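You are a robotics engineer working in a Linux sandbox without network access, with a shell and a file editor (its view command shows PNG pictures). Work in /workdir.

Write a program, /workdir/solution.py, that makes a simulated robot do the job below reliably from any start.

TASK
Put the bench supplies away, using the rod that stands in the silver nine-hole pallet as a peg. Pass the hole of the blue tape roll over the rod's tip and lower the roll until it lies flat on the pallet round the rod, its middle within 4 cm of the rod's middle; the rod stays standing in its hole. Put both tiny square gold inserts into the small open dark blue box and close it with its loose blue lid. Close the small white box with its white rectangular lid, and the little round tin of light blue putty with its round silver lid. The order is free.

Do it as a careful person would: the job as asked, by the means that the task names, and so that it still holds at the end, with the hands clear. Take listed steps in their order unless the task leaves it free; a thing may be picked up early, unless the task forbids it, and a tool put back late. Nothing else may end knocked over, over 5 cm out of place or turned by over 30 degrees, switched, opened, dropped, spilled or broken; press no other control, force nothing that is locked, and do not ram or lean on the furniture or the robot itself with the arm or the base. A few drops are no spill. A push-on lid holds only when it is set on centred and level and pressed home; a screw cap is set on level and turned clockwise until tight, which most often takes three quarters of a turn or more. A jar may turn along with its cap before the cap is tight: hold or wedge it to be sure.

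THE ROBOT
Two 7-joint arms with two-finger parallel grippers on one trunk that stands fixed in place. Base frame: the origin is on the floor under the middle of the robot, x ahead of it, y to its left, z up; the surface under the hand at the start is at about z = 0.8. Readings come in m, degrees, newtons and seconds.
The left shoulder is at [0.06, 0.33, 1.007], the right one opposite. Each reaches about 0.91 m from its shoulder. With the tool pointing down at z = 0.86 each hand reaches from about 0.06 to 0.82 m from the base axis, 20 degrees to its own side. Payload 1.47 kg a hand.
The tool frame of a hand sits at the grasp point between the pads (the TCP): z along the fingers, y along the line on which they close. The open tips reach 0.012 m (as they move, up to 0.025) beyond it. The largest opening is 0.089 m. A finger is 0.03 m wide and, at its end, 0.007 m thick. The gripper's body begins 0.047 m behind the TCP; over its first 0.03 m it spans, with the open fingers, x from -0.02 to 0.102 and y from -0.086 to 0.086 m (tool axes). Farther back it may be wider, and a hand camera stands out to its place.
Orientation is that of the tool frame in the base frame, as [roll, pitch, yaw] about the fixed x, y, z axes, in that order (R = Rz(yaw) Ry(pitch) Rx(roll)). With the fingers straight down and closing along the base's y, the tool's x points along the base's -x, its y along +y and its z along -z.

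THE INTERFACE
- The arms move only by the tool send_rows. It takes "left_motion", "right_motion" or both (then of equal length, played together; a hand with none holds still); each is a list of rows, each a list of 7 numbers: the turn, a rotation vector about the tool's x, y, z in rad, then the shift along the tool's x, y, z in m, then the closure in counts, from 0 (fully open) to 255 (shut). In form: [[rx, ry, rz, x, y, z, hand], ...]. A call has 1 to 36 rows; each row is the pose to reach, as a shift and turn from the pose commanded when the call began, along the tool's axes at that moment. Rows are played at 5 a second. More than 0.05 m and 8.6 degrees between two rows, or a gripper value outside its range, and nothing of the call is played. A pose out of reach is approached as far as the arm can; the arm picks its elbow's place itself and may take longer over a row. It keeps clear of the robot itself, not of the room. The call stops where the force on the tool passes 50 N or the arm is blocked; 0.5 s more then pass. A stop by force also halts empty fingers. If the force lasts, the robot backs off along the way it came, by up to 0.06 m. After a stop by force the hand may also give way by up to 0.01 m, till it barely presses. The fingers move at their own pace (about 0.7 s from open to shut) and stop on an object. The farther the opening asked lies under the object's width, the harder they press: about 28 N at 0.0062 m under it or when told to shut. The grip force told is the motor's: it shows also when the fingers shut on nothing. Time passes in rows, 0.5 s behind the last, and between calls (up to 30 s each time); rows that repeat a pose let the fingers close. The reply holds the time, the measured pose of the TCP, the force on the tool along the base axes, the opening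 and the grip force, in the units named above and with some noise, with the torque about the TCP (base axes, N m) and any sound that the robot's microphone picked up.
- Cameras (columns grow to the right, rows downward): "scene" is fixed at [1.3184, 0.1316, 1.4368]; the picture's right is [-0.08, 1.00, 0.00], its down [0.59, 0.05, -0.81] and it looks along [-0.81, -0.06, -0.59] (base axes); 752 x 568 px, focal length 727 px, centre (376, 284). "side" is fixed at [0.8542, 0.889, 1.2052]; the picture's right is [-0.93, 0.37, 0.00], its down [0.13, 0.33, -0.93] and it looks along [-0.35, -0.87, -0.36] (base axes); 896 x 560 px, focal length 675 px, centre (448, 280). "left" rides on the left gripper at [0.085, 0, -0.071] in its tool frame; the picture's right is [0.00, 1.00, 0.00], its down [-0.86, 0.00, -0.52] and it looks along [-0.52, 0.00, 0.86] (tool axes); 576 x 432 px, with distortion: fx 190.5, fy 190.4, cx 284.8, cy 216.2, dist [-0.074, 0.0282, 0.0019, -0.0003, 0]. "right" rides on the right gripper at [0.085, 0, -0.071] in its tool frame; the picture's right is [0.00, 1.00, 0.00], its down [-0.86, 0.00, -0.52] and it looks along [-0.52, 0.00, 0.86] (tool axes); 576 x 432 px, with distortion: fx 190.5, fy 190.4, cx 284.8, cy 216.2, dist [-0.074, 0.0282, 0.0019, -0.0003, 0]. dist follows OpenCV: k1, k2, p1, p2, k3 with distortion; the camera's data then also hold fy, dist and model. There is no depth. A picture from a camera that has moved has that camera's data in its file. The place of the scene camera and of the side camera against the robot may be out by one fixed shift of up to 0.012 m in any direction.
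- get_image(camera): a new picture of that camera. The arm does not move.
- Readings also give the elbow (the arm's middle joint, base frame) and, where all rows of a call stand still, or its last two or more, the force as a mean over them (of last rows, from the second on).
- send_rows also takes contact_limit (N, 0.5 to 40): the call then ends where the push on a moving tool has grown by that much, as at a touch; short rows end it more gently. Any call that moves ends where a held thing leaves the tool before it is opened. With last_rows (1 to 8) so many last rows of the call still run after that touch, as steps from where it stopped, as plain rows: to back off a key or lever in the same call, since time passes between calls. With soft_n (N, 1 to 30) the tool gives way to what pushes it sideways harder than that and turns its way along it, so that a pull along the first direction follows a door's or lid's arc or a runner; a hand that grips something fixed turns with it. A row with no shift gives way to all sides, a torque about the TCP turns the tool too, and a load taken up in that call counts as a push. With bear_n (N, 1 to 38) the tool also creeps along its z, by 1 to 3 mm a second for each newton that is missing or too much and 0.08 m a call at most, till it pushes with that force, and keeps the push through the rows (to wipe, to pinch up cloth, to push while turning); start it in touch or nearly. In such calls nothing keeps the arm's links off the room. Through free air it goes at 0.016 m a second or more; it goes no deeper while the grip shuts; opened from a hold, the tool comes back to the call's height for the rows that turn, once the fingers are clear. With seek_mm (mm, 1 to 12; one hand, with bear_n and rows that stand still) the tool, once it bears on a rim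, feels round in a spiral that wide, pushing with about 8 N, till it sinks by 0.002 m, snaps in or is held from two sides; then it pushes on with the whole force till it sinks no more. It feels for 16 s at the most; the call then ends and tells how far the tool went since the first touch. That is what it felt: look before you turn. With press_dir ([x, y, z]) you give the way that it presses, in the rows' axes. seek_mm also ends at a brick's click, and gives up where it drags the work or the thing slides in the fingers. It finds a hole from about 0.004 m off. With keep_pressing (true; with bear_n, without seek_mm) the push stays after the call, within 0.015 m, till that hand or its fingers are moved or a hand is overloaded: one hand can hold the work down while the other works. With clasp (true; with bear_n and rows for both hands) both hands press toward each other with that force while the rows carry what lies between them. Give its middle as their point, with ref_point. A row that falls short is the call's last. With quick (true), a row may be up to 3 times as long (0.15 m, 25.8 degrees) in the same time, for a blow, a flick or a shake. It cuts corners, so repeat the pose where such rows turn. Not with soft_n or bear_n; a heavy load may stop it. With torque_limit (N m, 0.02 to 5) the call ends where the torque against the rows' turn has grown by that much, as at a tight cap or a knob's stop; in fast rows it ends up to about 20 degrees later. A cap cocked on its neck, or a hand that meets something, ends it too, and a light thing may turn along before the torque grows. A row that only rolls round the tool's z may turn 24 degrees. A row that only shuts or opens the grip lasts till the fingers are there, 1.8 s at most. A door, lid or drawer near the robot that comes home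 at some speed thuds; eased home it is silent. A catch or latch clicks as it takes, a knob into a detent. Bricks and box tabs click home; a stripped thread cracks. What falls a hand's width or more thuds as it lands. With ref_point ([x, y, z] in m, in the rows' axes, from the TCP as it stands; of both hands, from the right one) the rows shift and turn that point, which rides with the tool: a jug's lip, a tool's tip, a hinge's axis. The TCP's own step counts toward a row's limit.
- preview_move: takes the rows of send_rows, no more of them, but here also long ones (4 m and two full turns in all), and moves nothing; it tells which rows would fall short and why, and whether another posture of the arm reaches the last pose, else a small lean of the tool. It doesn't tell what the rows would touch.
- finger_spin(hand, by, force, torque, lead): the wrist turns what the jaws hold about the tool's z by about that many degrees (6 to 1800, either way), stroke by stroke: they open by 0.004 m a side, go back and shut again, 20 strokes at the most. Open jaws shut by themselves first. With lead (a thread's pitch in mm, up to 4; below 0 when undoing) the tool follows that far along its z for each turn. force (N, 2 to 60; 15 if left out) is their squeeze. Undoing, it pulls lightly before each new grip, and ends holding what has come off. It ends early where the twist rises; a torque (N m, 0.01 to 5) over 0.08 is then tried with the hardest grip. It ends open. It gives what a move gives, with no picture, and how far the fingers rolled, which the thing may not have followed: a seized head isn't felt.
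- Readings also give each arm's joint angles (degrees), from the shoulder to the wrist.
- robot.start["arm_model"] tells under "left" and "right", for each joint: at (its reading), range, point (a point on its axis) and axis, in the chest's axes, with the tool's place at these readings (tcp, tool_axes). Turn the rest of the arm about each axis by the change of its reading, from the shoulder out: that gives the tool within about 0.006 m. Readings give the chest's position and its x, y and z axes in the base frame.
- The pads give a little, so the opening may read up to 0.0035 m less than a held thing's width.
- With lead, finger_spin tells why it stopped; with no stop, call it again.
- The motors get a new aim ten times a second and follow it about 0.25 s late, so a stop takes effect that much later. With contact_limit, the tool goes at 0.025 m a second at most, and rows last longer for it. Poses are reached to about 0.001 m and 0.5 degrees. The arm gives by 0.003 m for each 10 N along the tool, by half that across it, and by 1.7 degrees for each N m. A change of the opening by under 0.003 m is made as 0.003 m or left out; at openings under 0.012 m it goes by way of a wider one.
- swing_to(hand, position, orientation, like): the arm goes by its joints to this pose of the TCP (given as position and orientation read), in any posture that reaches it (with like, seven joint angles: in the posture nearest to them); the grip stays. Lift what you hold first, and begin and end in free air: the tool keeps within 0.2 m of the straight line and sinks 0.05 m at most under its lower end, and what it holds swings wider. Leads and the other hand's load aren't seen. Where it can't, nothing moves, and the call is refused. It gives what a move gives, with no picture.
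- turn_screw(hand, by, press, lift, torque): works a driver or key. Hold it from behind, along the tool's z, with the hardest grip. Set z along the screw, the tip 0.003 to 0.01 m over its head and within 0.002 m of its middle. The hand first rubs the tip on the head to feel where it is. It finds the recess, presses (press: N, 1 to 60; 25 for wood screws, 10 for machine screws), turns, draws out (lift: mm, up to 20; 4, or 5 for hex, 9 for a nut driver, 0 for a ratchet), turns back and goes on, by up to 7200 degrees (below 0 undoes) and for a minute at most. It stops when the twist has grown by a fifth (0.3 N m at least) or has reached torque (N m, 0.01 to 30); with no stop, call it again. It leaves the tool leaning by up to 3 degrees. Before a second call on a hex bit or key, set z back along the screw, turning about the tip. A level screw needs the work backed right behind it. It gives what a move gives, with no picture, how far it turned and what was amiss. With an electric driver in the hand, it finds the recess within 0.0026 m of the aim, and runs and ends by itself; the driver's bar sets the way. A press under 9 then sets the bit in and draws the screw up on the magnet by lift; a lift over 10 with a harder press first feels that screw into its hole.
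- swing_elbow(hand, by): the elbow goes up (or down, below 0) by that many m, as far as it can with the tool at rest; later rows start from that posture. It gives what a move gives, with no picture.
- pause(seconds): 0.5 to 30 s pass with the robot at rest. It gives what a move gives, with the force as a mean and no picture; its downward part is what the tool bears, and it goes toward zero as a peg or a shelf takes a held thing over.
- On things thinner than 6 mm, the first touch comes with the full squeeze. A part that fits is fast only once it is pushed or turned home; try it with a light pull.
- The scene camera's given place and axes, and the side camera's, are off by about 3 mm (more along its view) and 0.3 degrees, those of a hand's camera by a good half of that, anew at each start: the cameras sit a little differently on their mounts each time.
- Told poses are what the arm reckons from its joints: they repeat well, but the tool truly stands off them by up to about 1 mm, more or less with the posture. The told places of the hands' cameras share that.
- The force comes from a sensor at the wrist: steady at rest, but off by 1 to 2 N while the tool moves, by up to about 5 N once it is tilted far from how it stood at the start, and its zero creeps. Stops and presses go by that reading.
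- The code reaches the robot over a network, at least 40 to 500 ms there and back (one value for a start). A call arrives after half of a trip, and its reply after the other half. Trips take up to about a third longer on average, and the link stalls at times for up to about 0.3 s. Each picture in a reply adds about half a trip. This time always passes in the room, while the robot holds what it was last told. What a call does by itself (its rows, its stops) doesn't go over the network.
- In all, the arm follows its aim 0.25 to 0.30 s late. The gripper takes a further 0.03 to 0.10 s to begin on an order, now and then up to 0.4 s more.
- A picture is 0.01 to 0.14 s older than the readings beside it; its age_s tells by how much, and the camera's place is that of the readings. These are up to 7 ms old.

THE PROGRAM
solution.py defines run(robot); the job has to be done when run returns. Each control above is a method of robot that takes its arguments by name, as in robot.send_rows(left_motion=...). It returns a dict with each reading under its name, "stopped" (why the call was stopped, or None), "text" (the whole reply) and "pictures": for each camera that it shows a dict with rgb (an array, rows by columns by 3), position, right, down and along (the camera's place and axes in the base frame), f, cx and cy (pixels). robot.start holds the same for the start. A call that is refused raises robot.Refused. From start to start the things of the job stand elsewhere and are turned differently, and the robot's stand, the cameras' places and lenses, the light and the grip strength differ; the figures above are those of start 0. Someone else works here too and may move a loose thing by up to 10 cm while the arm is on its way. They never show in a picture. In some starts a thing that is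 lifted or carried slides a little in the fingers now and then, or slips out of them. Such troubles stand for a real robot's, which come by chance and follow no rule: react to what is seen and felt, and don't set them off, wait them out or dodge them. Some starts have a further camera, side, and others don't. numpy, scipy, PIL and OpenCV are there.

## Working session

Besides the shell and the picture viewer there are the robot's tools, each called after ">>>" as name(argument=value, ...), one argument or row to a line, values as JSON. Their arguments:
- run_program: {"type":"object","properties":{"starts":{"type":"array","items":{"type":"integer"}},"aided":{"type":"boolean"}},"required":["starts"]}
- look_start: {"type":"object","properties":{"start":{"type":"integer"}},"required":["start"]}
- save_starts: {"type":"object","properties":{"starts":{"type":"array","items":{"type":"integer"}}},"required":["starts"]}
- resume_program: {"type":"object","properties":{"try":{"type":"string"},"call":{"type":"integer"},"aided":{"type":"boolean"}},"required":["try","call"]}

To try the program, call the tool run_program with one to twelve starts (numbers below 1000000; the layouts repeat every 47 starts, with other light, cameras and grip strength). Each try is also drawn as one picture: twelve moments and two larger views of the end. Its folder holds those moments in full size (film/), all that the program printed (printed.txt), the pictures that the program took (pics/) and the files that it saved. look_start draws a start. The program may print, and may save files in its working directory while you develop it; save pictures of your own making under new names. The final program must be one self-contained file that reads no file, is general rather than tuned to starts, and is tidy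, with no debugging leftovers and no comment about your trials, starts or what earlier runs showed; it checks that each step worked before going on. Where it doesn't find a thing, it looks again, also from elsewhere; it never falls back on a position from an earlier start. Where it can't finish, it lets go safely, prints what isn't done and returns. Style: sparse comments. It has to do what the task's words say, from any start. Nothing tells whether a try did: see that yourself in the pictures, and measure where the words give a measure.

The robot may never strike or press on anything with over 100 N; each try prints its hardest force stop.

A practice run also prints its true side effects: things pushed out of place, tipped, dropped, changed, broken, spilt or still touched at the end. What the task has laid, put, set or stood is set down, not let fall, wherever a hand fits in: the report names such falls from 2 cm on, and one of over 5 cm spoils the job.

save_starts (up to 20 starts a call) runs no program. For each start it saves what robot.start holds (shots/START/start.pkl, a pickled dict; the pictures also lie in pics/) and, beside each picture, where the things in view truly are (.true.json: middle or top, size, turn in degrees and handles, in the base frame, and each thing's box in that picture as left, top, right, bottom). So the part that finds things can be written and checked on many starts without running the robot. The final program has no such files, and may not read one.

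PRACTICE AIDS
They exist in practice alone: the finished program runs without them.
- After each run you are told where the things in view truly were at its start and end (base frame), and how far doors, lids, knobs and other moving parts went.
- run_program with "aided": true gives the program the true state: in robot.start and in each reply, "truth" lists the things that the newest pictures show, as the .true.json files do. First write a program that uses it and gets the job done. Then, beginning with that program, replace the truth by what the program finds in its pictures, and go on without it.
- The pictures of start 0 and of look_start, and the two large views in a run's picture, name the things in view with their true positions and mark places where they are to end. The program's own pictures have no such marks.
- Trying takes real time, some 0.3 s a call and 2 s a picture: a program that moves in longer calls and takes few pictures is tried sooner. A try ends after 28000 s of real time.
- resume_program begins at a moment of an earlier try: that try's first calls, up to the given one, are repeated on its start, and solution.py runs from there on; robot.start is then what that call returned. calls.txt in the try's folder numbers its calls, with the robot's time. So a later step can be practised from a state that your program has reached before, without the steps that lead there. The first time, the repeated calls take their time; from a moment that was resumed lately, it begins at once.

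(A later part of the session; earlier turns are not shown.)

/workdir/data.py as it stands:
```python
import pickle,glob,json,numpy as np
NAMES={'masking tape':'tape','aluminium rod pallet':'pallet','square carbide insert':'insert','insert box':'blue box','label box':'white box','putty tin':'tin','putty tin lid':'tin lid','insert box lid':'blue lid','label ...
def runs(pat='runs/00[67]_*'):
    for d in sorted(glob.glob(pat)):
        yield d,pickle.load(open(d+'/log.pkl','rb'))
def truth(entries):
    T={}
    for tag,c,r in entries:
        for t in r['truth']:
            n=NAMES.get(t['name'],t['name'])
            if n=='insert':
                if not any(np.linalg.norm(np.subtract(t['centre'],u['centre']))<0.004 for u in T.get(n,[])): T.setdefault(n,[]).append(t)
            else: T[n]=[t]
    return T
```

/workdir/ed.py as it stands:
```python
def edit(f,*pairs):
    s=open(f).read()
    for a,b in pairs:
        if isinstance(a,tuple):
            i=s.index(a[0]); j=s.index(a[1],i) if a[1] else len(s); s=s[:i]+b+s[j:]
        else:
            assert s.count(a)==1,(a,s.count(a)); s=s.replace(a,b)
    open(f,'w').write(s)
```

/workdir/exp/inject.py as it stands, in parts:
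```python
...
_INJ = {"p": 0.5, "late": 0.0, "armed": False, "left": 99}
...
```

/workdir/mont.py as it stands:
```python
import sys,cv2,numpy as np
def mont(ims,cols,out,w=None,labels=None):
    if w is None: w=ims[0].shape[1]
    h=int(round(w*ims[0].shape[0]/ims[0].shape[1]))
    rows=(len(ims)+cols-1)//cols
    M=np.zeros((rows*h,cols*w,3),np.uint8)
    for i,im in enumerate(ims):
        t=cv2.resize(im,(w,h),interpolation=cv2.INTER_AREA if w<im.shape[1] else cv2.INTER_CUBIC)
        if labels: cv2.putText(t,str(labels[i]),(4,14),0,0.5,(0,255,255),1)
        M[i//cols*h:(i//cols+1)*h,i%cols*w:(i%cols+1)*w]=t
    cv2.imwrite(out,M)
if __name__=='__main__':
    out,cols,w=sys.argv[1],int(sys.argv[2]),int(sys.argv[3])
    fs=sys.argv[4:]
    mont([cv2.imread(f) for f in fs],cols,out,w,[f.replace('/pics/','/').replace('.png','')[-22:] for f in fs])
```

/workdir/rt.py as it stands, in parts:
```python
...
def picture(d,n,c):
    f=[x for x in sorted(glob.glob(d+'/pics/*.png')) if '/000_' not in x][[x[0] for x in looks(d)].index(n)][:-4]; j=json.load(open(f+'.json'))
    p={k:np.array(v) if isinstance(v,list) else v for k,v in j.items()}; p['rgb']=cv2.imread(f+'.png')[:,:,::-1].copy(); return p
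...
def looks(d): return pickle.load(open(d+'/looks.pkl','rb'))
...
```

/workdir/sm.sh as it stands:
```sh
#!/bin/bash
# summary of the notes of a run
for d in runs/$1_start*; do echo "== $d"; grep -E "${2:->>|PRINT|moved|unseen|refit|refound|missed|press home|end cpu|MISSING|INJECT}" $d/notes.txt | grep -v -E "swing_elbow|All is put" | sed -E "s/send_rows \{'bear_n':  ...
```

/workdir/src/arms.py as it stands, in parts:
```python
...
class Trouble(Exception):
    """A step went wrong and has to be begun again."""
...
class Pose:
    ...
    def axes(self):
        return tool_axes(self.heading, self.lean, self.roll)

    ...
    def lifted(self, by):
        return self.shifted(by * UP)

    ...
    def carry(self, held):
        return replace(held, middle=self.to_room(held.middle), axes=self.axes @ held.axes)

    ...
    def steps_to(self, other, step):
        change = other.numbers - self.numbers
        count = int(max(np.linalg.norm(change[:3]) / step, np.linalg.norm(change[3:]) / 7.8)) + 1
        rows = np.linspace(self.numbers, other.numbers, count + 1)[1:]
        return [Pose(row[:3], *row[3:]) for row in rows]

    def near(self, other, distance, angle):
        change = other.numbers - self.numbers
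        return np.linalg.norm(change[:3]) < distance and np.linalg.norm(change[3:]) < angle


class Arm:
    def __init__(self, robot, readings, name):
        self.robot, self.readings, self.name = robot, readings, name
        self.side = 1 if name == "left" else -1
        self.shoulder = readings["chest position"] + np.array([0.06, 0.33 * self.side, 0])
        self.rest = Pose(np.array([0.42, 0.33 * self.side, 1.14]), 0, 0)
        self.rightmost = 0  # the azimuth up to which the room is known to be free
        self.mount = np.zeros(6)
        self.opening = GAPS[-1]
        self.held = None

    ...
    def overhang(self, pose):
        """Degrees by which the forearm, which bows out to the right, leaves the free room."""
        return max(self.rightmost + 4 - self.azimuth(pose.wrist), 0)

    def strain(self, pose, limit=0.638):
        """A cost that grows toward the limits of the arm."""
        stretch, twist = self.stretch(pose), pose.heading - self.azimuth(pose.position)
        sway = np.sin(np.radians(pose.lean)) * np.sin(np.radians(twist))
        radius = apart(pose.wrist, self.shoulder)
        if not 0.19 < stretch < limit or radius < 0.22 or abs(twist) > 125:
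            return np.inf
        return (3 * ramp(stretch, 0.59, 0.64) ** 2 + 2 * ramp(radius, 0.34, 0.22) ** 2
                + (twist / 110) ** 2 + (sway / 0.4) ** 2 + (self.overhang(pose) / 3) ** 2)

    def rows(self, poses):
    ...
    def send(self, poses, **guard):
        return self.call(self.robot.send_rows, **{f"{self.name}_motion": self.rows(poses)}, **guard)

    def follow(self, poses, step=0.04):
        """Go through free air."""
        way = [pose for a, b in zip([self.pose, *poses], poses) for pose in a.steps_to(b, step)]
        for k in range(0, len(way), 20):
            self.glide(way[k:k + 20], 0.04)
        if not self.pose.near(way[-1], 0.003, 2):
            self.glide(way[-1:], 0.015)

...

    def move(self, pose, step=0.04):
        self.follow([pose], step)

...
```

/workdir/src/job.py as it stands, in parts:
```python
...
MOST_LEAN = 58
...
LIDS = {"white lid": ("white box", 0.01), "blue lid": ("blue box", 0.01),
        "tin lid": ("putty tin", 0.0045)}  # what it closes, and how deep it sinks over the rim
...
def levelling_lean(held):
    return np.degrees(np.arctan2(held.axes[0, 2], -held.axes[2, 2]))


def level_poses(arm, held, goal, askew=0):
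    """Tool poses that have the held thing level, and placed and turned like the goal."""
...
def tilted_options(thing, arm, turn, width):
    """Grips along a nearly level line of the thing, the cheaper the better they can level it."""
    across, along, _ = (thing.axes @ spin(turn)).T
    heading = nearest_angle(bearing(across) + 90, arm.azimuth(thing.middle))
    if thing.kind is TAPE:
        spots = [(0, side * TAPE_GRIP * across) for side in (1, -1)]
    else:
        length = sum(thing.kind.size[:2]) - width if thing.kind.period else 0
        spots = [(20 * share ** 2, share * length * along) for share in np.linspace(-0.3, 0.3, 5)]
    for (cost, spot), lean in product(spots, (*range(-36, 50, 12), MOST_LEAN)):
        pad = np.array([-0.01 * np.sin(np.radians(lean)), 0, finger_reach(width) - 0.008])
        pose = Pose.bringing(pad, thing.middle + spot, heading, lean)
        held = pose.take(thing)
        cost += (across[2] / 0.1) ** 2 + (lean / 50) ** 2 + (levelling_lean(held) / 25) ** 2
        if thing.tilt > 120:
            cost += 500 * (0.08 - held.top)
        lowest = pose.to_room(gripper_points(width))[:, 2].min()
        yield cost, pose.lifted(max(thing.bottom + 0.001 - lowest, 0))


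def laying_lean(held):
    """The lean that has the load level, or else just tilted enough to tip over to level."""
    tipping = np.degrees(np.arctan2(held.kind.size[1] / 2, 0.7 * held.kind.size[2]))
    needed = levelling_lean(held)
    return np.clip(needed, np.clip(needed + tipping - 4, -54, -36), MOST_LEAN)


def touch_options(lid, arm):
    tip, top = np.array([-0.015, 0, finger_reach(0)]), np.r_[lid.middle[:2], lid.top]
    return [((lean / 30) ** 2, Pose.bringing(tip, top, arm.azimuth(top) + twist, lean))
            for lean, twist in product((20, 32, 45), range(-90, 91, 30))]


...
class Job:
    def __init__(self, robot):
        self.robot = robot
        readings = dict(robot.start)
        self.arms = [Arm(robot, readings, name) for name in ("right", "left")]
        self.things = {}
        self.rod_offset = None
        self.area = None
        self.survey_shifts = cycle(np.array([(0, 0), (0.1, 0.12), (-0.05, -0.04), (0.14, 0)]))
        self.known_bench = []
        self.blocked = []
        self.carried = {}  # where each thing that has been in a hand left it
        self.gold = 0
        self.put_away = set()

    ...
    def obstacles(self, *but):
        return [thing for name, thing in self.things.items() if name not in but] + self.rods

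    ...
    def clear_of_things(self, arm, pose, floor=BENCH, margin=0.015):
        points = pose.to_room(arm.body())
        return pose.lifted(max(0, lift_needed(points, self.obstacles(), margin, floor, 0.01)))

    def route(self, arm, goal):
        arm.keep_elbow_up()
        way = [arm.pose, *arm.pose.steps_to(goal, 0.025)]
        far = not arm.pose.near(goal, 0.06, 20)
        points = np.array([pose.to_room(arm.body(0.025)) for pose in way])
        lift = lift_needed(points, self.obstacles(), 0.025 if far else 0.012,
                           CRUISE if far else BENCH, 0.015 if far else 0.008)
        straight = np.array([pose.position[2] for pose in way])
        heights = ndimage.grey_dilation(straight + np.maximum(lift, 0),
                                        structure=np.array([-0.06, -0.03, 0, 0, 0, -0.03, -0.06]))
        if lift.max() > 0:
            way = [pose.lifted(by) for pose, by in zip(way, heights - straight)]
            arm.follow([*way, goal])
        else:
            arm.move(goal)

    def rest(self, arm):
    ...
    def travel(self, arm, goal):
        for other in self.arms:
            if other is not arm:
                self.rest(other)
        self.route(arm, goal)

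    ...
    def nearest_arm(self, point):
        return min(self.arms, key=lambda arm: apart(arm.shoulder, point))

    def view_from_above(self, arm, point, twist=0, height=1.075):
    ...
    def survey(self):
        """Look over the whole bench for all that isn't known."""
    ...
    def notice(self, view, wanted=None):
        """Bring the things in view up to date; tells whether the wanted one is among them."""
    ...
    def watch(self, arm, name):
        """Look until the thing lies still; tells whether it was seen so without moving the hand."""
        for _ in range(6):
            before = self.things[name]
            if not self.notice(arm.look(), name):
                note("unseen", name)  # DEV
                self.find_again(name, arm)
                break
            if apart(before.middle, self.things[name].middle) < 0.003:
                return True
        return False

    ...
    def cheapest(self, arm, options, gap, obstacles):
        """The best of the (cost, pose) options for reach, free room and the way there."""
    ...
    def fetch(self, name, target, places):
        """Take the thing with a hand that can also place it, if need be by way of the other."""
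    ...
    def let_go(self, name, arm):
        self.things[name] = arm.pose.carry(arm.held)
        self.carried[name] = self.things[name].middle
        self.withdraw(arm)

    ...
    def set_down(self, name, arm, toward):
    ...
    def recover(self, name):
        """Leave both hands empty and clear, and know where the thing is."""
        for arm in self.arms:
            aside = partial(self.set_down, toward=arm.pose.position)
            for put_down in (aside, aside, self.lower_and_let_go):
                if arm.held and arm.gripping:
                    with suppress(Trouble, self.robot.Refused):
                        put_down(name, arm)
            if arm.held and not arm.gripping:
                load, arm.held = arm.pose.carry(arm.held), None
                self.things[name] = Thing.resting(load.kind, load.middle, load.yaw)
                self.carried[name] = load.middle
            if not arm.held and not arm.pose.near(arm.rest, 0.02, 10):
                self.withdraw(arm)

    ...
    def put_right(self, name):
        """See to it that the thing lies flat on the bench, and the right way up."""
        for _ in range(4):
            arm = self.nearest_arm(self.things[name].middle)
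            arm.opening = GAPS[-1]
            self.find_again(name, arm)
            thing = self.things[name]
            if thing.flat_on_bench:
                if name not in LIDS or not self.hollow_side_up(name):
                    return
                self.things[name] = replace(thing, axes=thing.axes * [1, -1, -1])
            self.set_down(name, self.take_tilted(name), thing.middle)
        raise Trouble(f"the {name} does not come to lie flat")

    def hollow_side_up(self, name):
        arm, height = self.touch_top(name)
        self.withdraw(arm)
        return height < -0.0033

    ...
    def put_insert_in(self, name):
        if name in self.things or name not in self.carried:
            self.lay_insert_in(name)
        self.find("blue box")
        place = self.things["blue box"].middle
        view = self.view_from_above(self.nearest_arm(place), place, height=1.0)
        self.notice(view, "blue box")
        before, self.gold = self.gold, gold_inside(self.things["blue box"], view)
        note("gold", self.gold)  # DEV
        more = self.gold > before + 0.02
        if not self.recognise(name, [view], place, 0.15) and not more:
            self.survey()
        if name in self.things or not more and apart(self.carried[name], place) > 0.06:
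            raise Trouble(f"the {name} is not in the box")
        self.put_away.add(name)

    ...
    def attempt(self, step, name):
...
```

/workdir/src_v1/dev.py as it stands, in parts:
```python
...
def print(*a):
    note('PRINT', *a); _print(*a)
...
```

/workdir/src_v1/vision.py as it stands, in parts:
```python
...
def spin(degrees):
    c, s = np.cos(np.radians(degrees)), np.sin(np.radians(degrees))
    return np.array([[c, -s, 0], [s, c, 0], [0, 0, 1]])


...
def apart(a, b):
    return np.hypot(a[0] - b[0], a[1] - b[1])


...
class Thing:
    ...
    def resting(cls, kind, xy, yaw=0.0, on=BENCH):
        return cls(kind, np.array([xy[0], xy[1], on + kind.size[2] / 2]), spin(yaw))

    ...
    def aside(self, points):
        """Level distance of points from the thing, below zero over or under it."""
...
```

```bash
cd /workdir && python3 - <<'E'
from ed import edit
edit('src/job.py',
('np.linspace(-0.3, 0.3, 5)]','(0, 0.2, -0.2)]'),
('''        if thing.tilt > 120:
            cost += 500 * (0.08 - held.top)
''','''        cost += 200 * (0.05 - held.middle[2]) * (thing.tilt > 120)
'''),
(('def laying_lean(','def touch_options'),'''def laying_lean(held):
    """An overturned lid is stood on edge, or if it is round, tilted so that it tips over."""
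    lean = levelling_lean(held)
    return np.clip(lean + 90 if lean < -100 and held.kind.period else lean, -54, MOST_LEAN)


'''),
('height < -0.0033','height < -0.0025'),
('''        for _ in range(4):
            arm = self.nearest_arm(self.things[name].middle)''','''        for _ in range(6):
            arm = self.nearest_arm(self.things[name].middle)'''),
(('            if thing.flat_on_bench:\n                if name','            self.set_down(name, self.take_t'),'''            overturned = thing.axes[:, 2] @ self.carried[name].axes[:, 2] < 0
            if thing.flat_on_bench:
                overturned = name in LIDS and self.hollow_side_up(name)
                if not overturned:
                    return
            if overturned:
                self.things[name] = replace(thing, axes=thing.axes * [1, -1, -1])
'''),
('''        self.things[name] = arm.pose.carry(arm.held)
        self.carried[name] = self.things[name].middle
''','''        self.things[name] = self.carried[name] = arm.pose.carry(arm.held)
'''),
('self.carried[name] = load.middle','self.carried[name] = load'),
('apart(self.carried[name], place)','apart(self.carried[name].middle, place)'),
('# where each thing that has been in a hand left it','# each thing that has been in a hand, as it was when it left it'),
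('''        if lift.max() > 0:
            way = [pose.lifted(by) for pose, by in zip(way, heights - straight)]
            arm.follow([*way, goal])
        else:
            arm.move(goal)
''','''        over = [pose.lifted(by) for pose, by in zip(way, heights - straight)]
        arm.follow([*over, goal] if lift.max() > 0 else [goal])
'''))
edit('src/arms.py',
('''        self.mount = np.zeros(6)
''','''        self.unreached = []
        self.mount = np.zeros(6)
'''),
('''(sway / 0.4) ** 2 + (self.overhang(pose) / 3) ** 2)''','''(sway / 0.4) ** 2 + (self.overhang(pose) / 3) ** 2
                + 5 * sum(pose.near(goal, 0.12, 15) for goal in self.unreached))'''),
(('        for k in range(0, len(way), 20):','    def move('),'''        arrived = all(self.glide(way[k:k + 20], 0.04) for k in range(0, len(way), 20))
        if not (arrived and (self.pose.near(way[-1], 0.003, 2) or self.glide(way[-1:], 0.015))):
            self.unreached.append(way[-1])
            raise Trouble(f"the {self.name} arm did not get there")

    def glide(self, way, slack):
        reply = self.send(self.pose.steps_to(way[0], 0.048) + way[1:])
        if "leant on" in reply["text"] and self.overhang(self.pose):
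            self.rightmost += 5
            return False
        return not reply["stopped"] and self.pose.near(way[-1], slack, 6)

'''))
E
cat > exp/tilt.py <<'E'

def _run(robot):
    job = Job(robot); _INJ["left"] = 0
    job.survey()
    def drop_on(name, onto, offset):
        arm = job.fetch(name, None, partial(job.bench_options, job.things[name].middle))
        t = job.things[onto]; job.notice(job.view_from_above(arm, t.middle)); t = job.things[onto]
        a = random.choice((0, 90, 180, 270)) + random.uniform(-15, 15)
        p = next(q for r in np.arange(0.12, 0, -0.001) if t.aside(q := t.middle + t.axes @ spin(a)[:, 0] * r) < offset)
        _, pose = job.cheapest(arm, [(0, q) for q in level_poses(arm, arm.held, Thing.resting(arm.held.kind, p, random.uniform(0, 180), t.top + 0.012))], 0.05, job.obstacles())
        if not pose: raise Trouble("no drop pose")
        job.travel(arm, job.clear_of_things(arm, pose, margin=0.004))
        job.let_go(name, arm)
    for name, onto, offset, step in (("white lid", "white box", 0.003, job.put_lid_on), ("tin lid", "putty tin", 0.004, job.put_lid_on),
            ("first insert", "white lid", -0.008, job.put_insert_in), ("second insert", "blue box", 0.001, job.put_insert_in),
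            ("blue lid", "tape roll", 0.003, job.put_lid_on), ("tape roll", "pallet", 0.012, job.put_tape_on)):
        job.attempt(partial(drop_on, onto=onto, offset=offset), name)
        for _ in range(4):
            if name not in job.put_away: job.attempt(step, name)
    print(job.put_away)
E
python3 build.py exp/inject.py exp/tilt.py
```

```text
1615 lines
```

>>> run_program(
  starts=[9,20,27],
  aided=true,
)

```text
start 9: the program ran to its end; ended at 1391 s after 866 calls; force stops 0; side effects: none; picture: runs/017_start9/film.png
truly, at the start (base frame, m): masking tape middle [0.606, 0.184, 0.812], turned -138.0 degrees; aluminium rod pallet middle [0.526, -0.051, 0.833], turned -2.0 degrees; square carbide insert middle [0.762, 0.318, 0.802], turned -97.0 degrees; insert box middle [0.615, 0.322, 0.823], turned 97.0 degrees; square carbide insert middle [0.497, 0.15, 0.802], turned 38.0 degrees; label box middle [0.397, 0.03, 0.822], turned 129.0 degrees; putty tin middle [0.383, -0.067, 0.806], turned -122.0 degrees; carbide rod blank middle [0.487, -0.091, 0.894], turned -2.0 degrees; insert box lid middle [0.37, 0.375, 0.806], turned 180.0 degrees; felt oiling block middle [0.39, 0.45, 0.812], turned -165.0 degrees; label box lid middle [0.37, 0.245, 0.806], turned 180.0 degrees; putty tin lid middle [0.37, 0.115, 0.803], turned 180.0 degrees; bench brush middle [0.617, 0.547, 0.822], turned -160.0 degrees; rubber stamp middle [0.4, 0.6, 0.839], turned -100.0 degrees
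truly, at the end (base frame, m): masking tape middle [0.481, -0.076, 0.877], turned -177.0 degrees; aluminium rod pallet middle [0.526, -0.051, 0.833], turned -2.0 degrees; square carbide insert middle [0.629, 0.326, 0.808], turned 4.0 degrees; insert box middle [0.614, 0.321, 0.823], turned 97.0 degrees; square carbide insert middle [0.609, 0.32, 0.804], turned 116.0 degrees; label box middle [0.397, 0.03, 0.822], turned 128.0 degrees; putty tin middle [0.383, -0.071, 0.806], turned -123.0 degrees; carbide rod blank middle [0.487, -0.091, 0.894], turned -2.0 degrees; label box lid middle [0.43, -0.01, 0.806], turned -57.0 degrees; putty tin lid middle [0.383, -0.071, 0.81], turned 146.0 degrees; ruby tipped master pin middle [0.38, -0.43, 0.852], turned 180.0 degrees; master pin stand middle [0.38, -0.43, 0.82], turned 180.0 degrees; machine hatch door middle [0.39, -0.596, 1.366], slid to 0.0 (shut 0.0, open 0.37); steel setting block middle [0.782, 0.113, 0.811], turned 180.0 degrees; insert box lid middle [0.614, 0.321, 0.843], turned -83.0 degrees; chuck jaw middle [0.35, -0.757, 1.145], slid to -0.0 (shut 0.0, open 0.003)
truly, parts that move: machine hatch door slides from 0 (shut) to 370 (open) mm: 0 at the start, 0 to 0 on the way, 0 at the end; station power selector turns from 0 (shut) to 60 (open) degrees: 60 at the start, 60 to 60 on the way, 60 at the end; chuck jaw slides from 0 (shut) to 3 (open) mm: -0 at the start, -0 to -0 on the way, -0 at the end; measuring spindle turns from 0 (shut) to 360 (open) degrees: 0 at the start, 0 to 0 on the way, 0 at the end; ink pad lid turns from 0 (shut) to 180 (open) degrees: 180 at the start, 180 to 180 on the way, 180 at the end
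white lid: no hand gets at the white lid
white lid: no hand gets at the white lid
white lid: no hand gets at the white lid
white lid: no hand gets at the white lid
first insert: no drop pose
first insert: the first insert is not between the fingers
first insert: it slipped from the fingers
second insert: the second insert could not be brought into view
second insert: the second insert could not be brought into view
blue lid: the left arm did not get there
tape roll: the tape roll could not be brought into view
{'first insert', 'putty tin', 'blue lid', 'tape roll', 'second insert', 'tin lid', 'blue box'}

start 20: the program ran to its end; ended at 1121 s after 682 calls; force stops 0; side effects: none; picture: runs/017_start20/film.png
truly, at the start (base frame, m): masking tape middle [0.65, -0.123, 0.812], turned -175.0 degrees; aluminium rod pallet middle [0.612, -0.289, 0.833], turned -107.0 degrees; square carbide insert middle [0.633, 0.282, 0.802], turned -137.0 degrees; insert box middle [0.725, 0.341, 0.823], turned 152.0 degrees; square carbide insert middle [0.552, 0.005, 0.802], turned 165.0 degrees; label box middle [0.564, 0.104, 0.822], turned -112.0 degrees; putty tin middle [0.683, 0.136, 0.806], turned 97.0 degrees; machine hatch door middle [0.44, -0.596, 1.366], slid to 0.0 (shut 0.0, open 0.37); insert box lid middle [0.42, 0.283, 0.806], turned 180.0 degrees; ruby tipped master pin middle [0.43, -0.43, 0.852], turned 180.0 degrees; felt oiling block middle [0.44, 0.45, 0.812], turned -165.0 degrees; label box lid middle [0.42, 0.153, 0.806], turned 180.0 degrees; master pin stand middle [0.43, -0.43, 0.82], turned 180.0 degrees; rubber stamp middle [0.45, 0.6, 0.839], turned -100.0 degrees; bench brush middle [0.667, 0.547, 0.822], turned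 -160.0 degrees
truly, at the end (base frame, m): masking tape middle [0.572, -0.254, 0.877], turned -106.0 degrees; aluminium rod pallet middle [0.612, -0.289, 0.833], turned -107.0 degrees; square carbide insert middle [0.731, 0.326, 0.804], turned -173.0 degrees; insert box middle [0.736, 0.337, 0.823], turned 152.0 degrees; square carbide insert middle [0.561, 0.095, 0.848], turned 118.0 degrees; label box middle [0.565, 0.103, 0.822], turned -112.0 degrees; putty tin middle [0.685, 0.139, 0.806], turned 95.0 degrees; carbide rod blank middle [0.583, -0.242, 0.894], turned -109.0 degrees; ruby tipped master pin middle [0.43, -0.43, 0.852], turned 180.0 degrees; master pin stand middle [0.43, -0.43, 0.82], turned 180.0 degrees; felt oiling block middle [0.44, 0.45, 0.812], turned -165.0 degrees; label box lid middle [0.565, 0.103, 0.84], turned -112.0 degrees; rubber stamp middle [0.45, 0.6, 0.839], turned -100.0 degrees; insert box lid middle [0.736, 0.337, 0.843], turned 152.0 degrees; bench brush middle [0.667, 0.547, 0.822], turned -160.0 degrees
truly, parts that move: machine hatch door slides from 0 (shut) to 370 (open) mm: 0 at the start, 0 to 0 on the way, -0 at the end; station power selector turns from 0 (shut) to 60 (open) degrees: 60 at the start, 60 to 60 on the way, 60 at the end; demagnetiser lid turns from 0 (shut) to 105 (open) degrees: -0 at the start, -0 to -0 on the way, -0 at the end; reset button slides from 0 (shut) to 4 (open) mm: -0 at the start, -0 to -0 on the way, -0 at the end; demag button slides from 0 (shut) to 4 (open) mm: -0 at the start, -0 to -0 on the way, -0 at the end; stop button slides from 0 (shut) to 4 (open) mm: -0 at the start, -0 to -0 on the way, -0 at the end; blow button slides from 0 (shut) to 4 (open) mm: -0 at the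 start, -0 to -0 on the way, -0 at the end
white lid: the right arm did not get there
white lid: the right arm did not get there
tin lid: no drop pose
first insert: the first insert is not to be seen
first insert: the first insert is not in the box
first insert: the first insert is not in the box
first insert: the first insert is not in the box
blue lid: no drop pose
{'second insert', 'white box', 'putty tin', 'white lid', 'blue lid', 'blue box', 'tin lid', 'tape roll'}

start 27: the program ran to its end; ended at 1322 s after 664 calls; force stops 0; side effects: none; picture: runs/017_start27/film.png
truly, at the start (base frame, m): masking tape middle [0.65, -0.097, 0.812], turned -168.0 degrees; aluminium rod pallet middle [0.453, -0.064, 0.833], turned -158.0 degrees; square carbide insert middle [0.583, 0.319, 0.802], turned 142.0 degrees; insert box middle [0.595, 0.192, 0.823], turned 19.0 degrees; square carbide insert middle [0.727, 0.247, 0.802], turned -167.0 degrees; label box middle [0.571, 0.259, 0.822], turned 74.0 degrees; putty tin middle [0.513, 0.081, 0.806], turned -58.0 degrees; carbide rod blank middle [0.471, -0.011, 0.894], turned -158.0 degrees; putty tin lid middle [0.42, 0.104, 0.803], turned 180.0 degrees; insert box lid middle [0.42, 0.364, 0.806], turned 180.0 degrees; label box lid middle [0.42, 0.234, 0.806], turned 180.0 degrees; felt oiling block middle [0.44, 0.5, 0.812], turned -165.0 degrees; ruby tipped master pin middle [0.43, -0.38, 0.852], turned 180.0 degrees; master pin stand middle [0.43, -0.38, 0.82], turned 180.0 degrees
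truly, at the end (base frame, m): masking tape middle [0.458, -0.014, 0.877], turned -153.0 degrees; aluminium rod pallet middle [0.453, -0.064, 0.833], turned -158.0 degrees; square carbide insert middle [0.592, 0.189, 0.804], turned -166.0 degrees; insert box middle [0.594, 0.19, 0.823], turned 19.0 degrees; square carbide insert middle [0.554, 0.264, 0.848], turned -154.0 degrees; label box middle [0.574, 0.26, 0.822], turned 73.0 degrees; putty tin middle [0.51, 0.081, 0.806], turned -48.0 degrees; carbide rod blank middle [0.471, -0.011, 0.894], turned -158.0 degrees; putty tin lid middle [0.51, 0.081, 0.81], turned 164.0 degrees; insert box lid middle [0.594, 0.19, 0.843], turned 19.0 degrees; label box lid middle [0.574, 0.26, 0.84], turned -107.0 degrees; ruby tipped master pin middle [0.43, -0.38, 0.852], turned 180.0 degrees; master pin stand middle [0.43, -0.38, 0.82], turned 180.0 degrees; felt oiling block middle [0.44, 0.5, 0.812], turned -165.0 degrees
truly, parts that move: machine hatch door slides from 0 (shut) to 370 (open) mm: 0 at the start, 0 to 0 on the way, 0 at the end; measuring spindle turns from 0 (shut) to 360 (open) degrees: 0 at the start, 0 to 0 on the way, 0 at the end; demagnetiser lid turns from 0 (shut) to 105 (open) degrees: -0 at the start, -0 to -0 on the way, -0 at the end; ink pad lid turns from 0 (shut) to 180 (open) degrees: 180 at the start, 180 to 180 on the way, 180 at the end
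first insert: the first insert is not to be seen
first insert: the first insert is not in the box
first insert: the first insert is not in the box
first insert: the first insert is not to be seen
blue lid: it slipped from the fingers
tape roll: the fingers did not get the tape roll
tape roll: it slipped from the fingers
{'tape roll', 'white lid', 'blue lid', 'blue box', 'putty tin', 'tin lid', 'white box', 'second insert'}
```

```bash
cd /workdir && ./sm.sh 017 'PRINT|moved|unseen|refound|missed|press home|end cpu|MISSING|INJECT|touch top|tilted|set down|out of reach' 110
```

```text
== runs/017_start20
68 refound white lid [.5655 .0377 .8060] 0 .9924
68 INJECT truth white lid [.5650 .0380 .8060] tilt 180 err .0006
75 touch top white lid 20 -.0052
76 grasp tilted white lid right [.5599 .0250 .8259 66.1 58.0] .0570 180 -122.0
77 PRINT white lid: the right arm did not get there
93 refound white lid [.5658 .0379 .8060] 0 .8529
93 INJECT truth white lid [.5660 .0380 .8060] tilt 180 err .0002
100 touch top white lid 20 -.0052
101 grasp tilted white lid right [.5602 .0252 .8259 66.3 58.0] .0570 180 -122.0
102 PRINT white lid: the right arm did not get there
118 refound white lid [.5657 .0379 .8060] 0 .8733
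118 INJECT truth white lid [.5660 .0380 .8060] tilt 180 err .0003
125 touch top white lid 20 -.0053
126 grasp tilted white lid right [.5617 .0286 .8277 66.4 36.0] .0570 180 -144.0
131 set down white lid [.5144 -.0232 .8481 121.7 -54.0] 87.7
149 refound white lid [.5249 -.0424 .8169] 90 .9992
149 INJECT truth white lid [.5240 -.0420 .8170] tilt 90 err .0009
149 grasp tilted white lid right [.5258 -.0439 .8308 -58.7 -24.0] .0570 90 65.5
154 set down white lid [.5137 -.0494 .8262 31.8 58.0] .0119
172 refound white lid [.5232 -.0450 .8060] 0 .9706
172 INJECT truth white lid [.5230 -.0440 .8060] tilt 0 err .0010
176 touch top white lid 20 .0006
216 PRINT tin lid: no drop pose
216 set down tin lid [.6378 .0204 .8240 76.3 -.0739] 45.1
236 refound tin lid [.6379 .0231 .8032] 0 .8058
236 INJECT truth tin lid [.6380 .0230 .8030] tilt 0 err .0002
243 touch top tin lid 20 .0006
298 INJECT truth first insert [.5610 .0950 .8480] tilt 0 err None
298 PRINT first insert: the first insert is not to be seen
338 MISSING at first first insert
350 INJECT truth first insert [.6330 .2820 .8020] tilt 0 err None
362 INJECT truth first insert [.6330 .2820 .8020] tilt 0 err None
362 survey pallet 0.83 2mm; tape roll 0.95 1mm; blue box 0.93 2mm; blue lid 0.82 0mm; second insert 1.00 1mm; 
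362 PRINT first insert: the first insert is not in the box
402 MISSING at first first insert
414 INJECT truth first insert [.6330 .2820 .8020] tilt 0 err None
426 INJECT truth first insert [.6330 .2820 .8020] tilt 0 err None
426 survey pallet 0.78 6mm; tape roll 1.00 1mm; blue box 0.98 2mm; blue lid 1.00 1mm; second insert 1.00 1mm; 
426 PRINT first insert: the first insert is not in the box
466 MISSING at first first insert
478 INJECT truth first insert [.6330 .2820 .8020] tilt 0 err None
490 INJECT truth first insert [.6330 .2820 .8020] tilt 0 err None
490 survey pallet 0.84 2mm; tape roll 1.00 1mm; blue box 1.00 1mm; blue lid 1.00 0mm; second insert 1.00 1mm; 
490 PRINT first insert: the first insert is not in the box
519 refound second insert [.7559 .3333 .8024] 0 1.000
519 INJECT truth second insert [.7560 .3330 .8020] tilt 180 err .0005
544 moved blue box .0105
558 PRINT blue lid: no drop pose
558 set down blue lid [.6061 -.0101 .8252 -31.9 .0282] -.0118
578 moved white lid .0005
578 refound blue lid [.6071 -.0122 .8060] 0 .9046
578 INJECT truth blue lid [.6060 -.0110 .8060] tilt 0 err .0016
582 touch top blue lid 20 .0006
637 refound tape roll [.5335 -.1992 .8475] 44 .9984
637 INJECT truth tape roll [.5330 -.1980 .8470] tilt 44 err .0014
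637 grasp tilted tape roll right [.5080 -.2371 .8649 -30.0 24.0] .0208 44 -20.1
642 set down tape roll [.5800 -.1259 .8280 69.0 -20.3] 47.6
659 refound tape roll [.5367 -.1142 .8125] 0 .9716
659 INJECT truth tape roll [.5360 -.1140 .8120] tilt 0 err .0009
682 PRINT {'second insert', 'white box', 'putty tin', 'white lid', 'blue lid', 'blue box', 'tin lid', 'tape ro
682 end cpu 88.5 elbow -.4561
== runs/017_start27
68 refound white lid [.5071 .2628 .8060] 0 .9519
68 INJECT truth white lid [.5070 .2620 .8060] tilt 180 err .0008
72 touch top white lid 20 -.0051
73 grasp tilted white lid left [.4935 .2597 .8259 12.6 58.0] .0570 180 -122.0
78 set down white lid [.4768 .2048 .8320 -59.7 -31.9] -43.0
96 refound white lid [.4672 .2222 .8178] 90 .9502
96 INJECT truth white lid [.4670 .2220 .8170] tilt 90 err .0008
96 grasp tilted white lid left [.4647 .2266 .8323 -60.3 48.0] .0570 90 -42.3
101 set down white lid [.4811 .1778 .8284 -19.9 -42.3] -.0732
119 refound white lid [.4672 .1828 .8060] 0 .9467
119 INJECT truth white lid [.4670 .1830 .8060] tilt 0 err .0003
123 touch top white lid 20 .0004
173 refound tin lid [.4942 .0768 .8108] 19 .9214
173 INJECT truth tin lid [.4940 .0770 .8110] tilt 20 err .0003
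173 grasp tilted tin lid right [.4942 .0768 .8260 29.2 0] .0460 19 -19.0
181 set down tin lid [.4579 .0805 .8278 45.9 -19.0] .0072
201 refound tin lid [.4548 .0858 .8032] 0 .7885
201 INJECT truth tin lid [.4550 .0860 .8030] tilt 0 err .0004
205 touch top tin lid 20 .0005
257 INJECT truth first insert [.5540 .2640 .8480] tilt 0 err None
257 PRINT first insert: the first insert is not to be seen
289 MISSING at first first insert
301 INJECT truth first insert [.5830 .3190 .8020] tilt 0 err None
313 INJECT truth first insert [.5830 .3190 .8020] tilt 0 err None
313 survey pallet 0.87 2mm; tape roll 0.98 1mm; blue box 0.94 0mm; blue lid 1.00 0mm; second insert 1.00 1mm; 
313 PRINT first insert: the first insert is not in the box
353 MISSING at first first insert
365 refound first insert [.5552 .2649 .8462] 9 .8483
365 INJECT truth first insert [.5830 .3190 .8020] tilt 0 err .0752
365 survey pallet 0.81 4mm; tape roll 1.00 1mm; blue box 0.99 2mm; blue lid 0.92 2mm; second insert 1.00 0mm; 
365 PRINT first insert: the first insert is not in the box
378 INJECT truth first insert [.5540 .2640 .8480] tilt 0 err None
378 PRINT first insert: the first insert is not to be seen
407 refound second insert [.5655 .0998 .8024] 0 1.000
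407 INJECT truth second insert [.5650 .0990 .8020] tilt 180 err .0010
440 PRINT blue lid: it slipped from the fingers
454 refound blue lid [.4836 .1893 .8060] 0 .9459
454 INJECT truth blue lid [.4840 .1890 .8060] tilt 180 err .0005
458 touch top blue lid 20 -.0059
459 grasp tilted blue lid left [.4689 .1903 .8265 -3.9 58.0] .0510 180 -122.0
464 set down blue lid [.4620 .1822 .8327 -20.1 -32.1] .0345
484 refound blue lid [.4178 .1983 .8060] 0 .9553
484 INJECT truth blue lid [.4180 .1980 .8060] tilt 180 err .0003
488 touch top blue lid 20 -.0055
489 grasp tilted blue lid left [.4245 .2166 .8275 -110.0 58.0] .0350 180 -122.0
494 set down blue lid [.4775 .1491 .8452 -23.3 -31.7] .0742
514 refound blue lid [.4583 .1580 .8253] 91 .9661
514 INJECT truth blue lid [.4580 .1580 .8250] tilt 90 err .0004
514 grasp tilted blue lid left [.4517 .1608 .8418 -22.9 48.0] .0350 91 -42.7
519 set down blue lid [.4736 .1518 .8284 -23.3 -42.8] -.0425
537 refound blue lid [.4568 .1616 .8060] 0 .8575
537 INJECT truth blue lid [.4570 .1610 .8060] tilt 0 err .0007
541 touch top blue lid 20 .0004
590 refound tape roll [.4303 .0243 .8538] 62 .9246
590 INJECT truth tape roll [.4300 .0230 .8540] tilt 62 err .0014
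590 grasp tilted tape roll right [.3876 .0088 .8673 110.0 0] .0208 62 62.1
596 PRINT tape roll: the fingers did not get the tape roll
611 refound tape roll [.4085 .0610 .8125] 0 .9891
611 INJECT truth tape roll [.4090 .0600 .8120] tilt 0 err .0012
625 PRINT tape roll: it slipped from the fingers
640 refound tape roll [.4091 .0831 .8125] 0 .9680
640 INJECT truth tape roll [.4090 .0820 .8120] tilt 0 err .0012
664 PRINT {'tape roll', 'white lid', 'blue lid', 'blue box', 'putty tin', 'tin lid', 'white box', 'second inse
664 end cpu 101.1 elbow -.3361
== runs/017_start9
68 refound white lid [.4297 -.0104 .8060] 0 .9959
68 INJECT truth white lid [.4300 -.0100 .8060] tilt 180 err .0005
72 touch top white lid 32 -.0062
73 PRINT white lid: no hand gets at the white lid
88 refound white lid [.4303 -.0094 .8060] 0 .8772
88 INJECT truth white lid [.4300 -.0100 .8060] tilt 180 err .0007
94 touch top white lid 32 -.0057
95 PRINT white lid: no hand gets at the white lid
110 refound white lid [.4303 -.0095 .8060] 0 .8889
110 INJECT truth white lid [.4300 -.0100 .8060] tilt 180 err .0006
116 touch top white lid 32 -.0058
117 PRINT white lid: no hand gets at the white lid
132 refound white lid [.4303 -.0093 .8060] 0 .8844
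132 INJECT truth white lid [.4300 -.0100 .8060] tilt 180 err .0008
138 touch top white lid 32 -.0059
139 PRINT white lid: no hand gets at the white lid
170 refound tin lid [.4050 -.0656 .8101] 19 .8777
170 INJECT truth tin lid [.4040 -.0660 .8110] tilt 19 err .0014
170 grasp tilted tin lid right [.4028 -.0668 .8283 28.8 24.0] .0460 19 41.6
175 set down tin lid [.3999 .1270 .8285 53.4 41.5] .0245
194 refound tin lid [.4044 .1315 .8032] 0 .8351
194 INJECT truth tin lid [.4040 .1320 .8030] tilt 0 err .0007
198 touch top tin lid 20 .0003
232 PRINT first insert: no drop pose
232 set down first insert [.4290 .1067 .8254 -76.2 .0192] -45.0
250 refound first insert [.4289 .1064 .8024] 0 1.000
250 INJECT truth first insert [.4290 .1070 .8020] tilt 0 err .0007
257 PRINT first insert: the first insert is not between the fingers
270 refound first insert [.3781 .1097 .8024] 0 1.000
270 INJECT truth first insert [.3780 .1100 .8020] tilt 0 err .0005
281 PRINT first insert: it slipped from the fingers
294 refound first insert [.5640 .2914 .8100] 92 .9914
294 INJECT truth first insert [.5640 .2920 .8060] tilt 90 err .0041
294 grasp tilted first insert left [.5672 .2916 .8336 2.4 -24.0] .0127 92 67.7
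299 set down first insert [.5413 .2930 .8262 -4.4 58.0] .0194
316 refound first insert [.5640 .2903 .8024] 0 1.000
316 INJECT truth first insert [.5640 .2910 .8020] tilt 0 err .0008
367 refound second insert [.6184 .3464 .8024] 0 1.000
367 INJECT truth second insert [.6180 .3470 .8020] tilt 180 err .0008
370 unseen second insert
382 refound second insert [.6183 .3465 .8024] 0 1.000
382 INJECT truth second insert [.6180 .3470 .8020] tilt 180 err .0007
385 unseen second insert
397 refound second insert [.6183 .3465 .8024] 0 1.000
397 INJECT truth second insert [.6180 .3470 .8020] tilt 180 err .0007
400 unseen second insert
413 refound second insert [.6183 .3465 .8024] 0 1.000
413 INJECT truth second insert [.6180 .3470 .8020] tilt 180 err .0007
416 unseen second insert
428 refound second insert [.6183 .3463 .8024] 0 1.000
428 INJECT truth second insert [.6180 .3470 .8020] tilt 180 err .0009
431 unseen second insert
444 refound second insert [.6182 .3465 .8024] 0 1.000
444 INJECT truth second insert [.6180 .3470 .8020] tilt 180 err .0007
447 unseen second insert
460 refound second insert [.6182 .3463 .8024] 0 1.000
460 INJECT truth second insert [.6180 .3470 .8020] tilt 180 err .0008
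463 unseen second insert
476 refound second insert [.6183 .3463 .8024] 0 1.000
476 INJECT truth second insert [.6180 .3470 .8020] tilt 180 err .0008
479 unseen second insert
492 refound second insert [.6183 .3466 .8024] 0 1.000
492 INJECT truth second insert [.6180 .3470 .8020] tilt 180 err .0007
492 PRINT second insert: the second insert could not be brought into view
505 refound second insert [.6185 .3465 .8024] 0 1.000
505 INJECT truth second insert [.6180 .3470 .8020] tilt 180 err .0008
508 unseen second insert
521 refound second insert [.6183 .3465 .8024] 0 1.000
521 INJECT truth second insert [.6180 .3470 .8020] tilt 180 err .0007
524 unseen second insert
537 refound second insert [.6184 .3466 .8024] 0 1.000
537 INJECT truth second insert [.6180 .3470 .8020] tilt 180 err .0007
540 unseen second insert
553 refound second insert [.6184 .3463 .8024] 0 1.000
553 INJECT truth second insert [.6180 .3470 .8020] tilt 180 err .0009
556 unseen second insert
568 refound second insert [.6184 .3464 .8024] 0 1.000
568 INJECT truth second insert [.6180 .3470 .8020] tilt 180 err .0008
571 unseen second insert
583 refound second insert [.6184 .3463 .8024] 0 1.000
583 INJECT truth second insert [.6180 .3470 .8020] tilt 180 err .0009
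586 unseen second insert
599 refound second insert [.6184 .3466 .8024] 0 1.000
599 INJECT truth second insert [.6180 .3470 .8020] tilt 180 err .0007
602 unseen second insert
615 refound second insert [.6184 .3465 .8024] 0 1.000
615 INJECT truth second insert [.6180 .3470 .8020] tilt 180 err .0008
618 unseen second insert
631 refound second insert [.6184 .3465 .8024] 0 1.000
631 INJECT truth second insert [.6180 .3470 .8020] tilt 180 err .0008
631 PRINT second insert: the second insert could not be brought into view
644 refound second insert [.6184 .3466 .8024] 0 1.000
644 INJECT truth second insert [.6180 .3470 .8020] tilt 180 err .0007
647 unseen second insert
659 refound second insert [.6184 .3464 .8024] 0 1.000
659 INJECT truth second insert [.6180 .3470 .8020] tilt 180 err .0008
662 unseen second insert
675 refound second insert [.6183 .3465 .8024] 0 1.000
675 INJECT truth second insert [.6180 .3470 .8020] tilt 180 err .0007
727 refound blue lid [.7199 .1774 .8060] 0 .9503
727 INJECT truth blue lid [.7190 .1780 .8060] tilt 180 err .0011
731 touch top blue lid 20 -.0053
732 grasp tilted blue lid left [.7121 .1773 .8265 .4422 58.0] .0510 180 -122.0
737 set down blue lid [.7188 .2778 .8287 -92.8 -32.0] -88.3
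754 refound blue lid [.7207 .2969 .8171] 89 .9884
754 INJECT truth blue lid [.7210 .2970 .8170] tilt 90 err .0003
754 grasp tilted blue lid left [.7209 .3007 .8323 87.3 -36.0] .0510 89 53.2
755 >> send_rows {}  {'left hand out of reach, approached as far as the arm can': 'row 8 (row 8: the arm is st
755 PRINT blue lid: the left arm did not get there
756 >> send_rows {}  {'left hand out of reach, approached as far as the arm can': 'row 2 (row 2: the arm is st
757 >> send_rows {}  {'left hand out of reach, approached as far as the arm can': 'row 1 (row 1: the arm is st
769 refound blue lid [.7207 .2966 .8177] 90 .9855
769 INJECT truth blue lid [.7210 .2970 .8170] tilt 90 err .0008
769 grasp tilted blue lid left [.7209 .3004 .8328 -92.9 36.0] .0510 90 -54.1
774 set down blue lid [.5315 .3066 .8481 40.9 -54.0] 43.7
793 refound blue lid [.5062 .2936 .8060] 0 .9756
793 INJECT truth blue lid [.5060 .2940 .8060] tilt 0 err .0005
797 touch top blue lid 20 .0002
842 PRINT tape roll: the tape roll could not be brought into view
866 PRINT {'first insert', 'putty tin', 'blue lid', 'tape roll', 'second insert', 'tin lid', 'blue box'}
866 end cpu 140.5 elbow -.4010
```

```bash
cd /workdir && grep -E "^ *(7[6-9]|10[12]) " runs/017_start20/notes.txt | cut -c1-250 | head -5; grep -E "^ *7[78]\b" runs/017_start20/calls.txt | cut -c1-300; python3 - <<'E'
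import pickle,numpy as np
A=dict(pickle.load(open('runs/017_start20/all.pkl','rb')))
for n in (76,77,78): print(n,*[np.round(A[n]['right_'+k],2).tolist() for k in('position','orientation','joint angles','elbow')])
A=dict(pickle.load(open('runs/017_start9/all.pkl','rb')))
for n in range(815,843,3):
  if n in A: print(n,*[np.round(A[n][h+'_'+k],2).tolist() for h in ('left',) for k in('position','orientation')])
E
grep -E "^ *(8[1-4][0-9]|25[1-7]|755) " runs/017_start9/notes.txt | cut -c1-260 | head
```

```text
 76 135.7 grasp tilted white lid right [.5599 .0250 .8259 66.1 58.0] .0570 180 -122.0
 77 139.6   >> send_rows {} s blocked (forearm on something outside) {'the right forearm leant on something, up to 56 N': ''}
 77 139.6 PRINT white lid: the right arm did not get there
 78 140.6 elbow [.1101 -.2010 .1891]
 79 143.0   >> swing_elbow {}  {'right hand out of reach, approached as far as the arm can': 'row 1'}
77 139.6 s send_rows
78 140.6 s send_rows
76 [0.57, 0.04, 0.89] [180.0, -20.0, 35.9] [20.0, 24.3, 17.3, 106.8, -13.1, 30.5, 8.9] [0.21, -0.26, 1.25]
77 [0.54, 0.01, 0.88] [179.3, -55.6, 65.5] [-35.5, 46.3, 63.5, 133.7, -19.9, -14.7, -39.1] [0.27, -0.42, 1.19]
78 [0.54, 0.01, 0.89] [-179.8, -55.6, 65.3] [-38.3, 45.9, 66.6, 133.5, -20.3, -11.7, -38.2] [0.27, -0.43, 1.2]
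815 [0.62, 0.32, 0.86] [-179.8, -0.2, 6.6]
818 [0.61, 0.32, 0.88] [179.8, 0.1, 6.6]
253 455.7 grasp first insert left [.4293 .1049 .8273 -76.9 8.0] .0127 [-.0045 -.0000 .0245]
257 460.8    close .0043 [-.0021 -.0005 .0000]
257 460.8 PRINT first insert: the first insert is not between the fingers
755 1202.9   >> send_rows {}  {'left hand out of reach, approached as far as the arm can': 'row 8 (row 8: the arm is stretched; short by 0.003 m and 4.0 degrees)'}
755 1202.9 PRINT blue lid: the left arm did not get there
811 1303.4 place blue box [.6143 .3209 .8727 6.8 .0830] held [.0002 .0002 .0210] .9996
811 1303.4    err load [.0009 -.0006 .0005] box [-.0004 -.0002 -.0008] tilt 0 .2165
814 1308.4 lid sunk -.0015
815 1310.8   >> send_rows {'bear_n': 14, 'seek_mm': 3} d bears again, or is held from two sides {'the left went': [0.0001, -0.0001, -0.0008]}
818 1314.1 DONE blue lid
```

```bash
cd /workdir && python3 - <<'E'
import pickle,numpy as np
A=dict(pickle.load(open('runs/017_start9/all.pkl','rb')))
for n in range(821,843,3):
  if n in A: print(n,*[np.round(A[n][h+'_'+k],3).tolist() for h in ('right','left') for k in('position','orientation')])
  elif n-1 in A: n-=1; print(n,*[np.round(A[n][h+'_'+k],3).tolist() for h in ('right','left') for k in('position','orientation')])
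from rt import *
d='runs/017_start9'; L=[x for x in looks(d) if x[0] in (59,253,257,370)]
L+= [x for x in looks(d) if 55<x[0]<=68][:1]
ims=[picture(d,n,c)['rgb'][:,:,::-1][90:300,148:428] for n,c,r in L]
d='runs/017_start20'; ims+=[picture(d,n,c)['rgb'][:,:,::-1][140:245,218:358] for n,c,r in looks(d) if 287<=n<=290]
mont(ims,3,'v/a.png',400,[x[0] for x in L]+[0,0])
E
```

```text
820 [0.42, -0.33, 1.14] [179.9, -0.1, 0.2] [0.591, 0.142, 0.876] [-179.9, -0.2, -20.0]
823 [0.42, -0.33, 1.14] [179.9, -0.1, 0.2] [0.622, 0.226, 0.876] [180.0, -0.3, -20.0]
826 [0.42, -0.33, 1.14] [179.9, -0.1, 0.2] [0.591, 0.14, 0.876] [180.0, 0.2, -20.0]
829 [0.42, -0.33, 1.14] [179.9, -0.1, 0.2] [0.622, 0.226, 0.876] [180.0, 0.2, -20.0]
832 [0.42, -0.33, 1.14] [179.9, -0.1, 0.2] [0.591, 0.14, 0.876] [-180.0, 0.0, -20.1]
835 [0.42, -0.33, 1.14] [179.9, -0.1, 0.2] [0.622, 0.226, 0.875] [-180.0, 0.0, -20.1]
838 [0.42, -0.33, 1.14] [179.9, -0.1, 0.2] [0.591, 0.14, 0.875] [-180.0, -0.1, -19.9]
841 [0.42, -0.33, 1.14] [179.9, -0.1, 0.2] [0.622, 0.226, 0.876] [-180.0, -0.1, -19.9]
```

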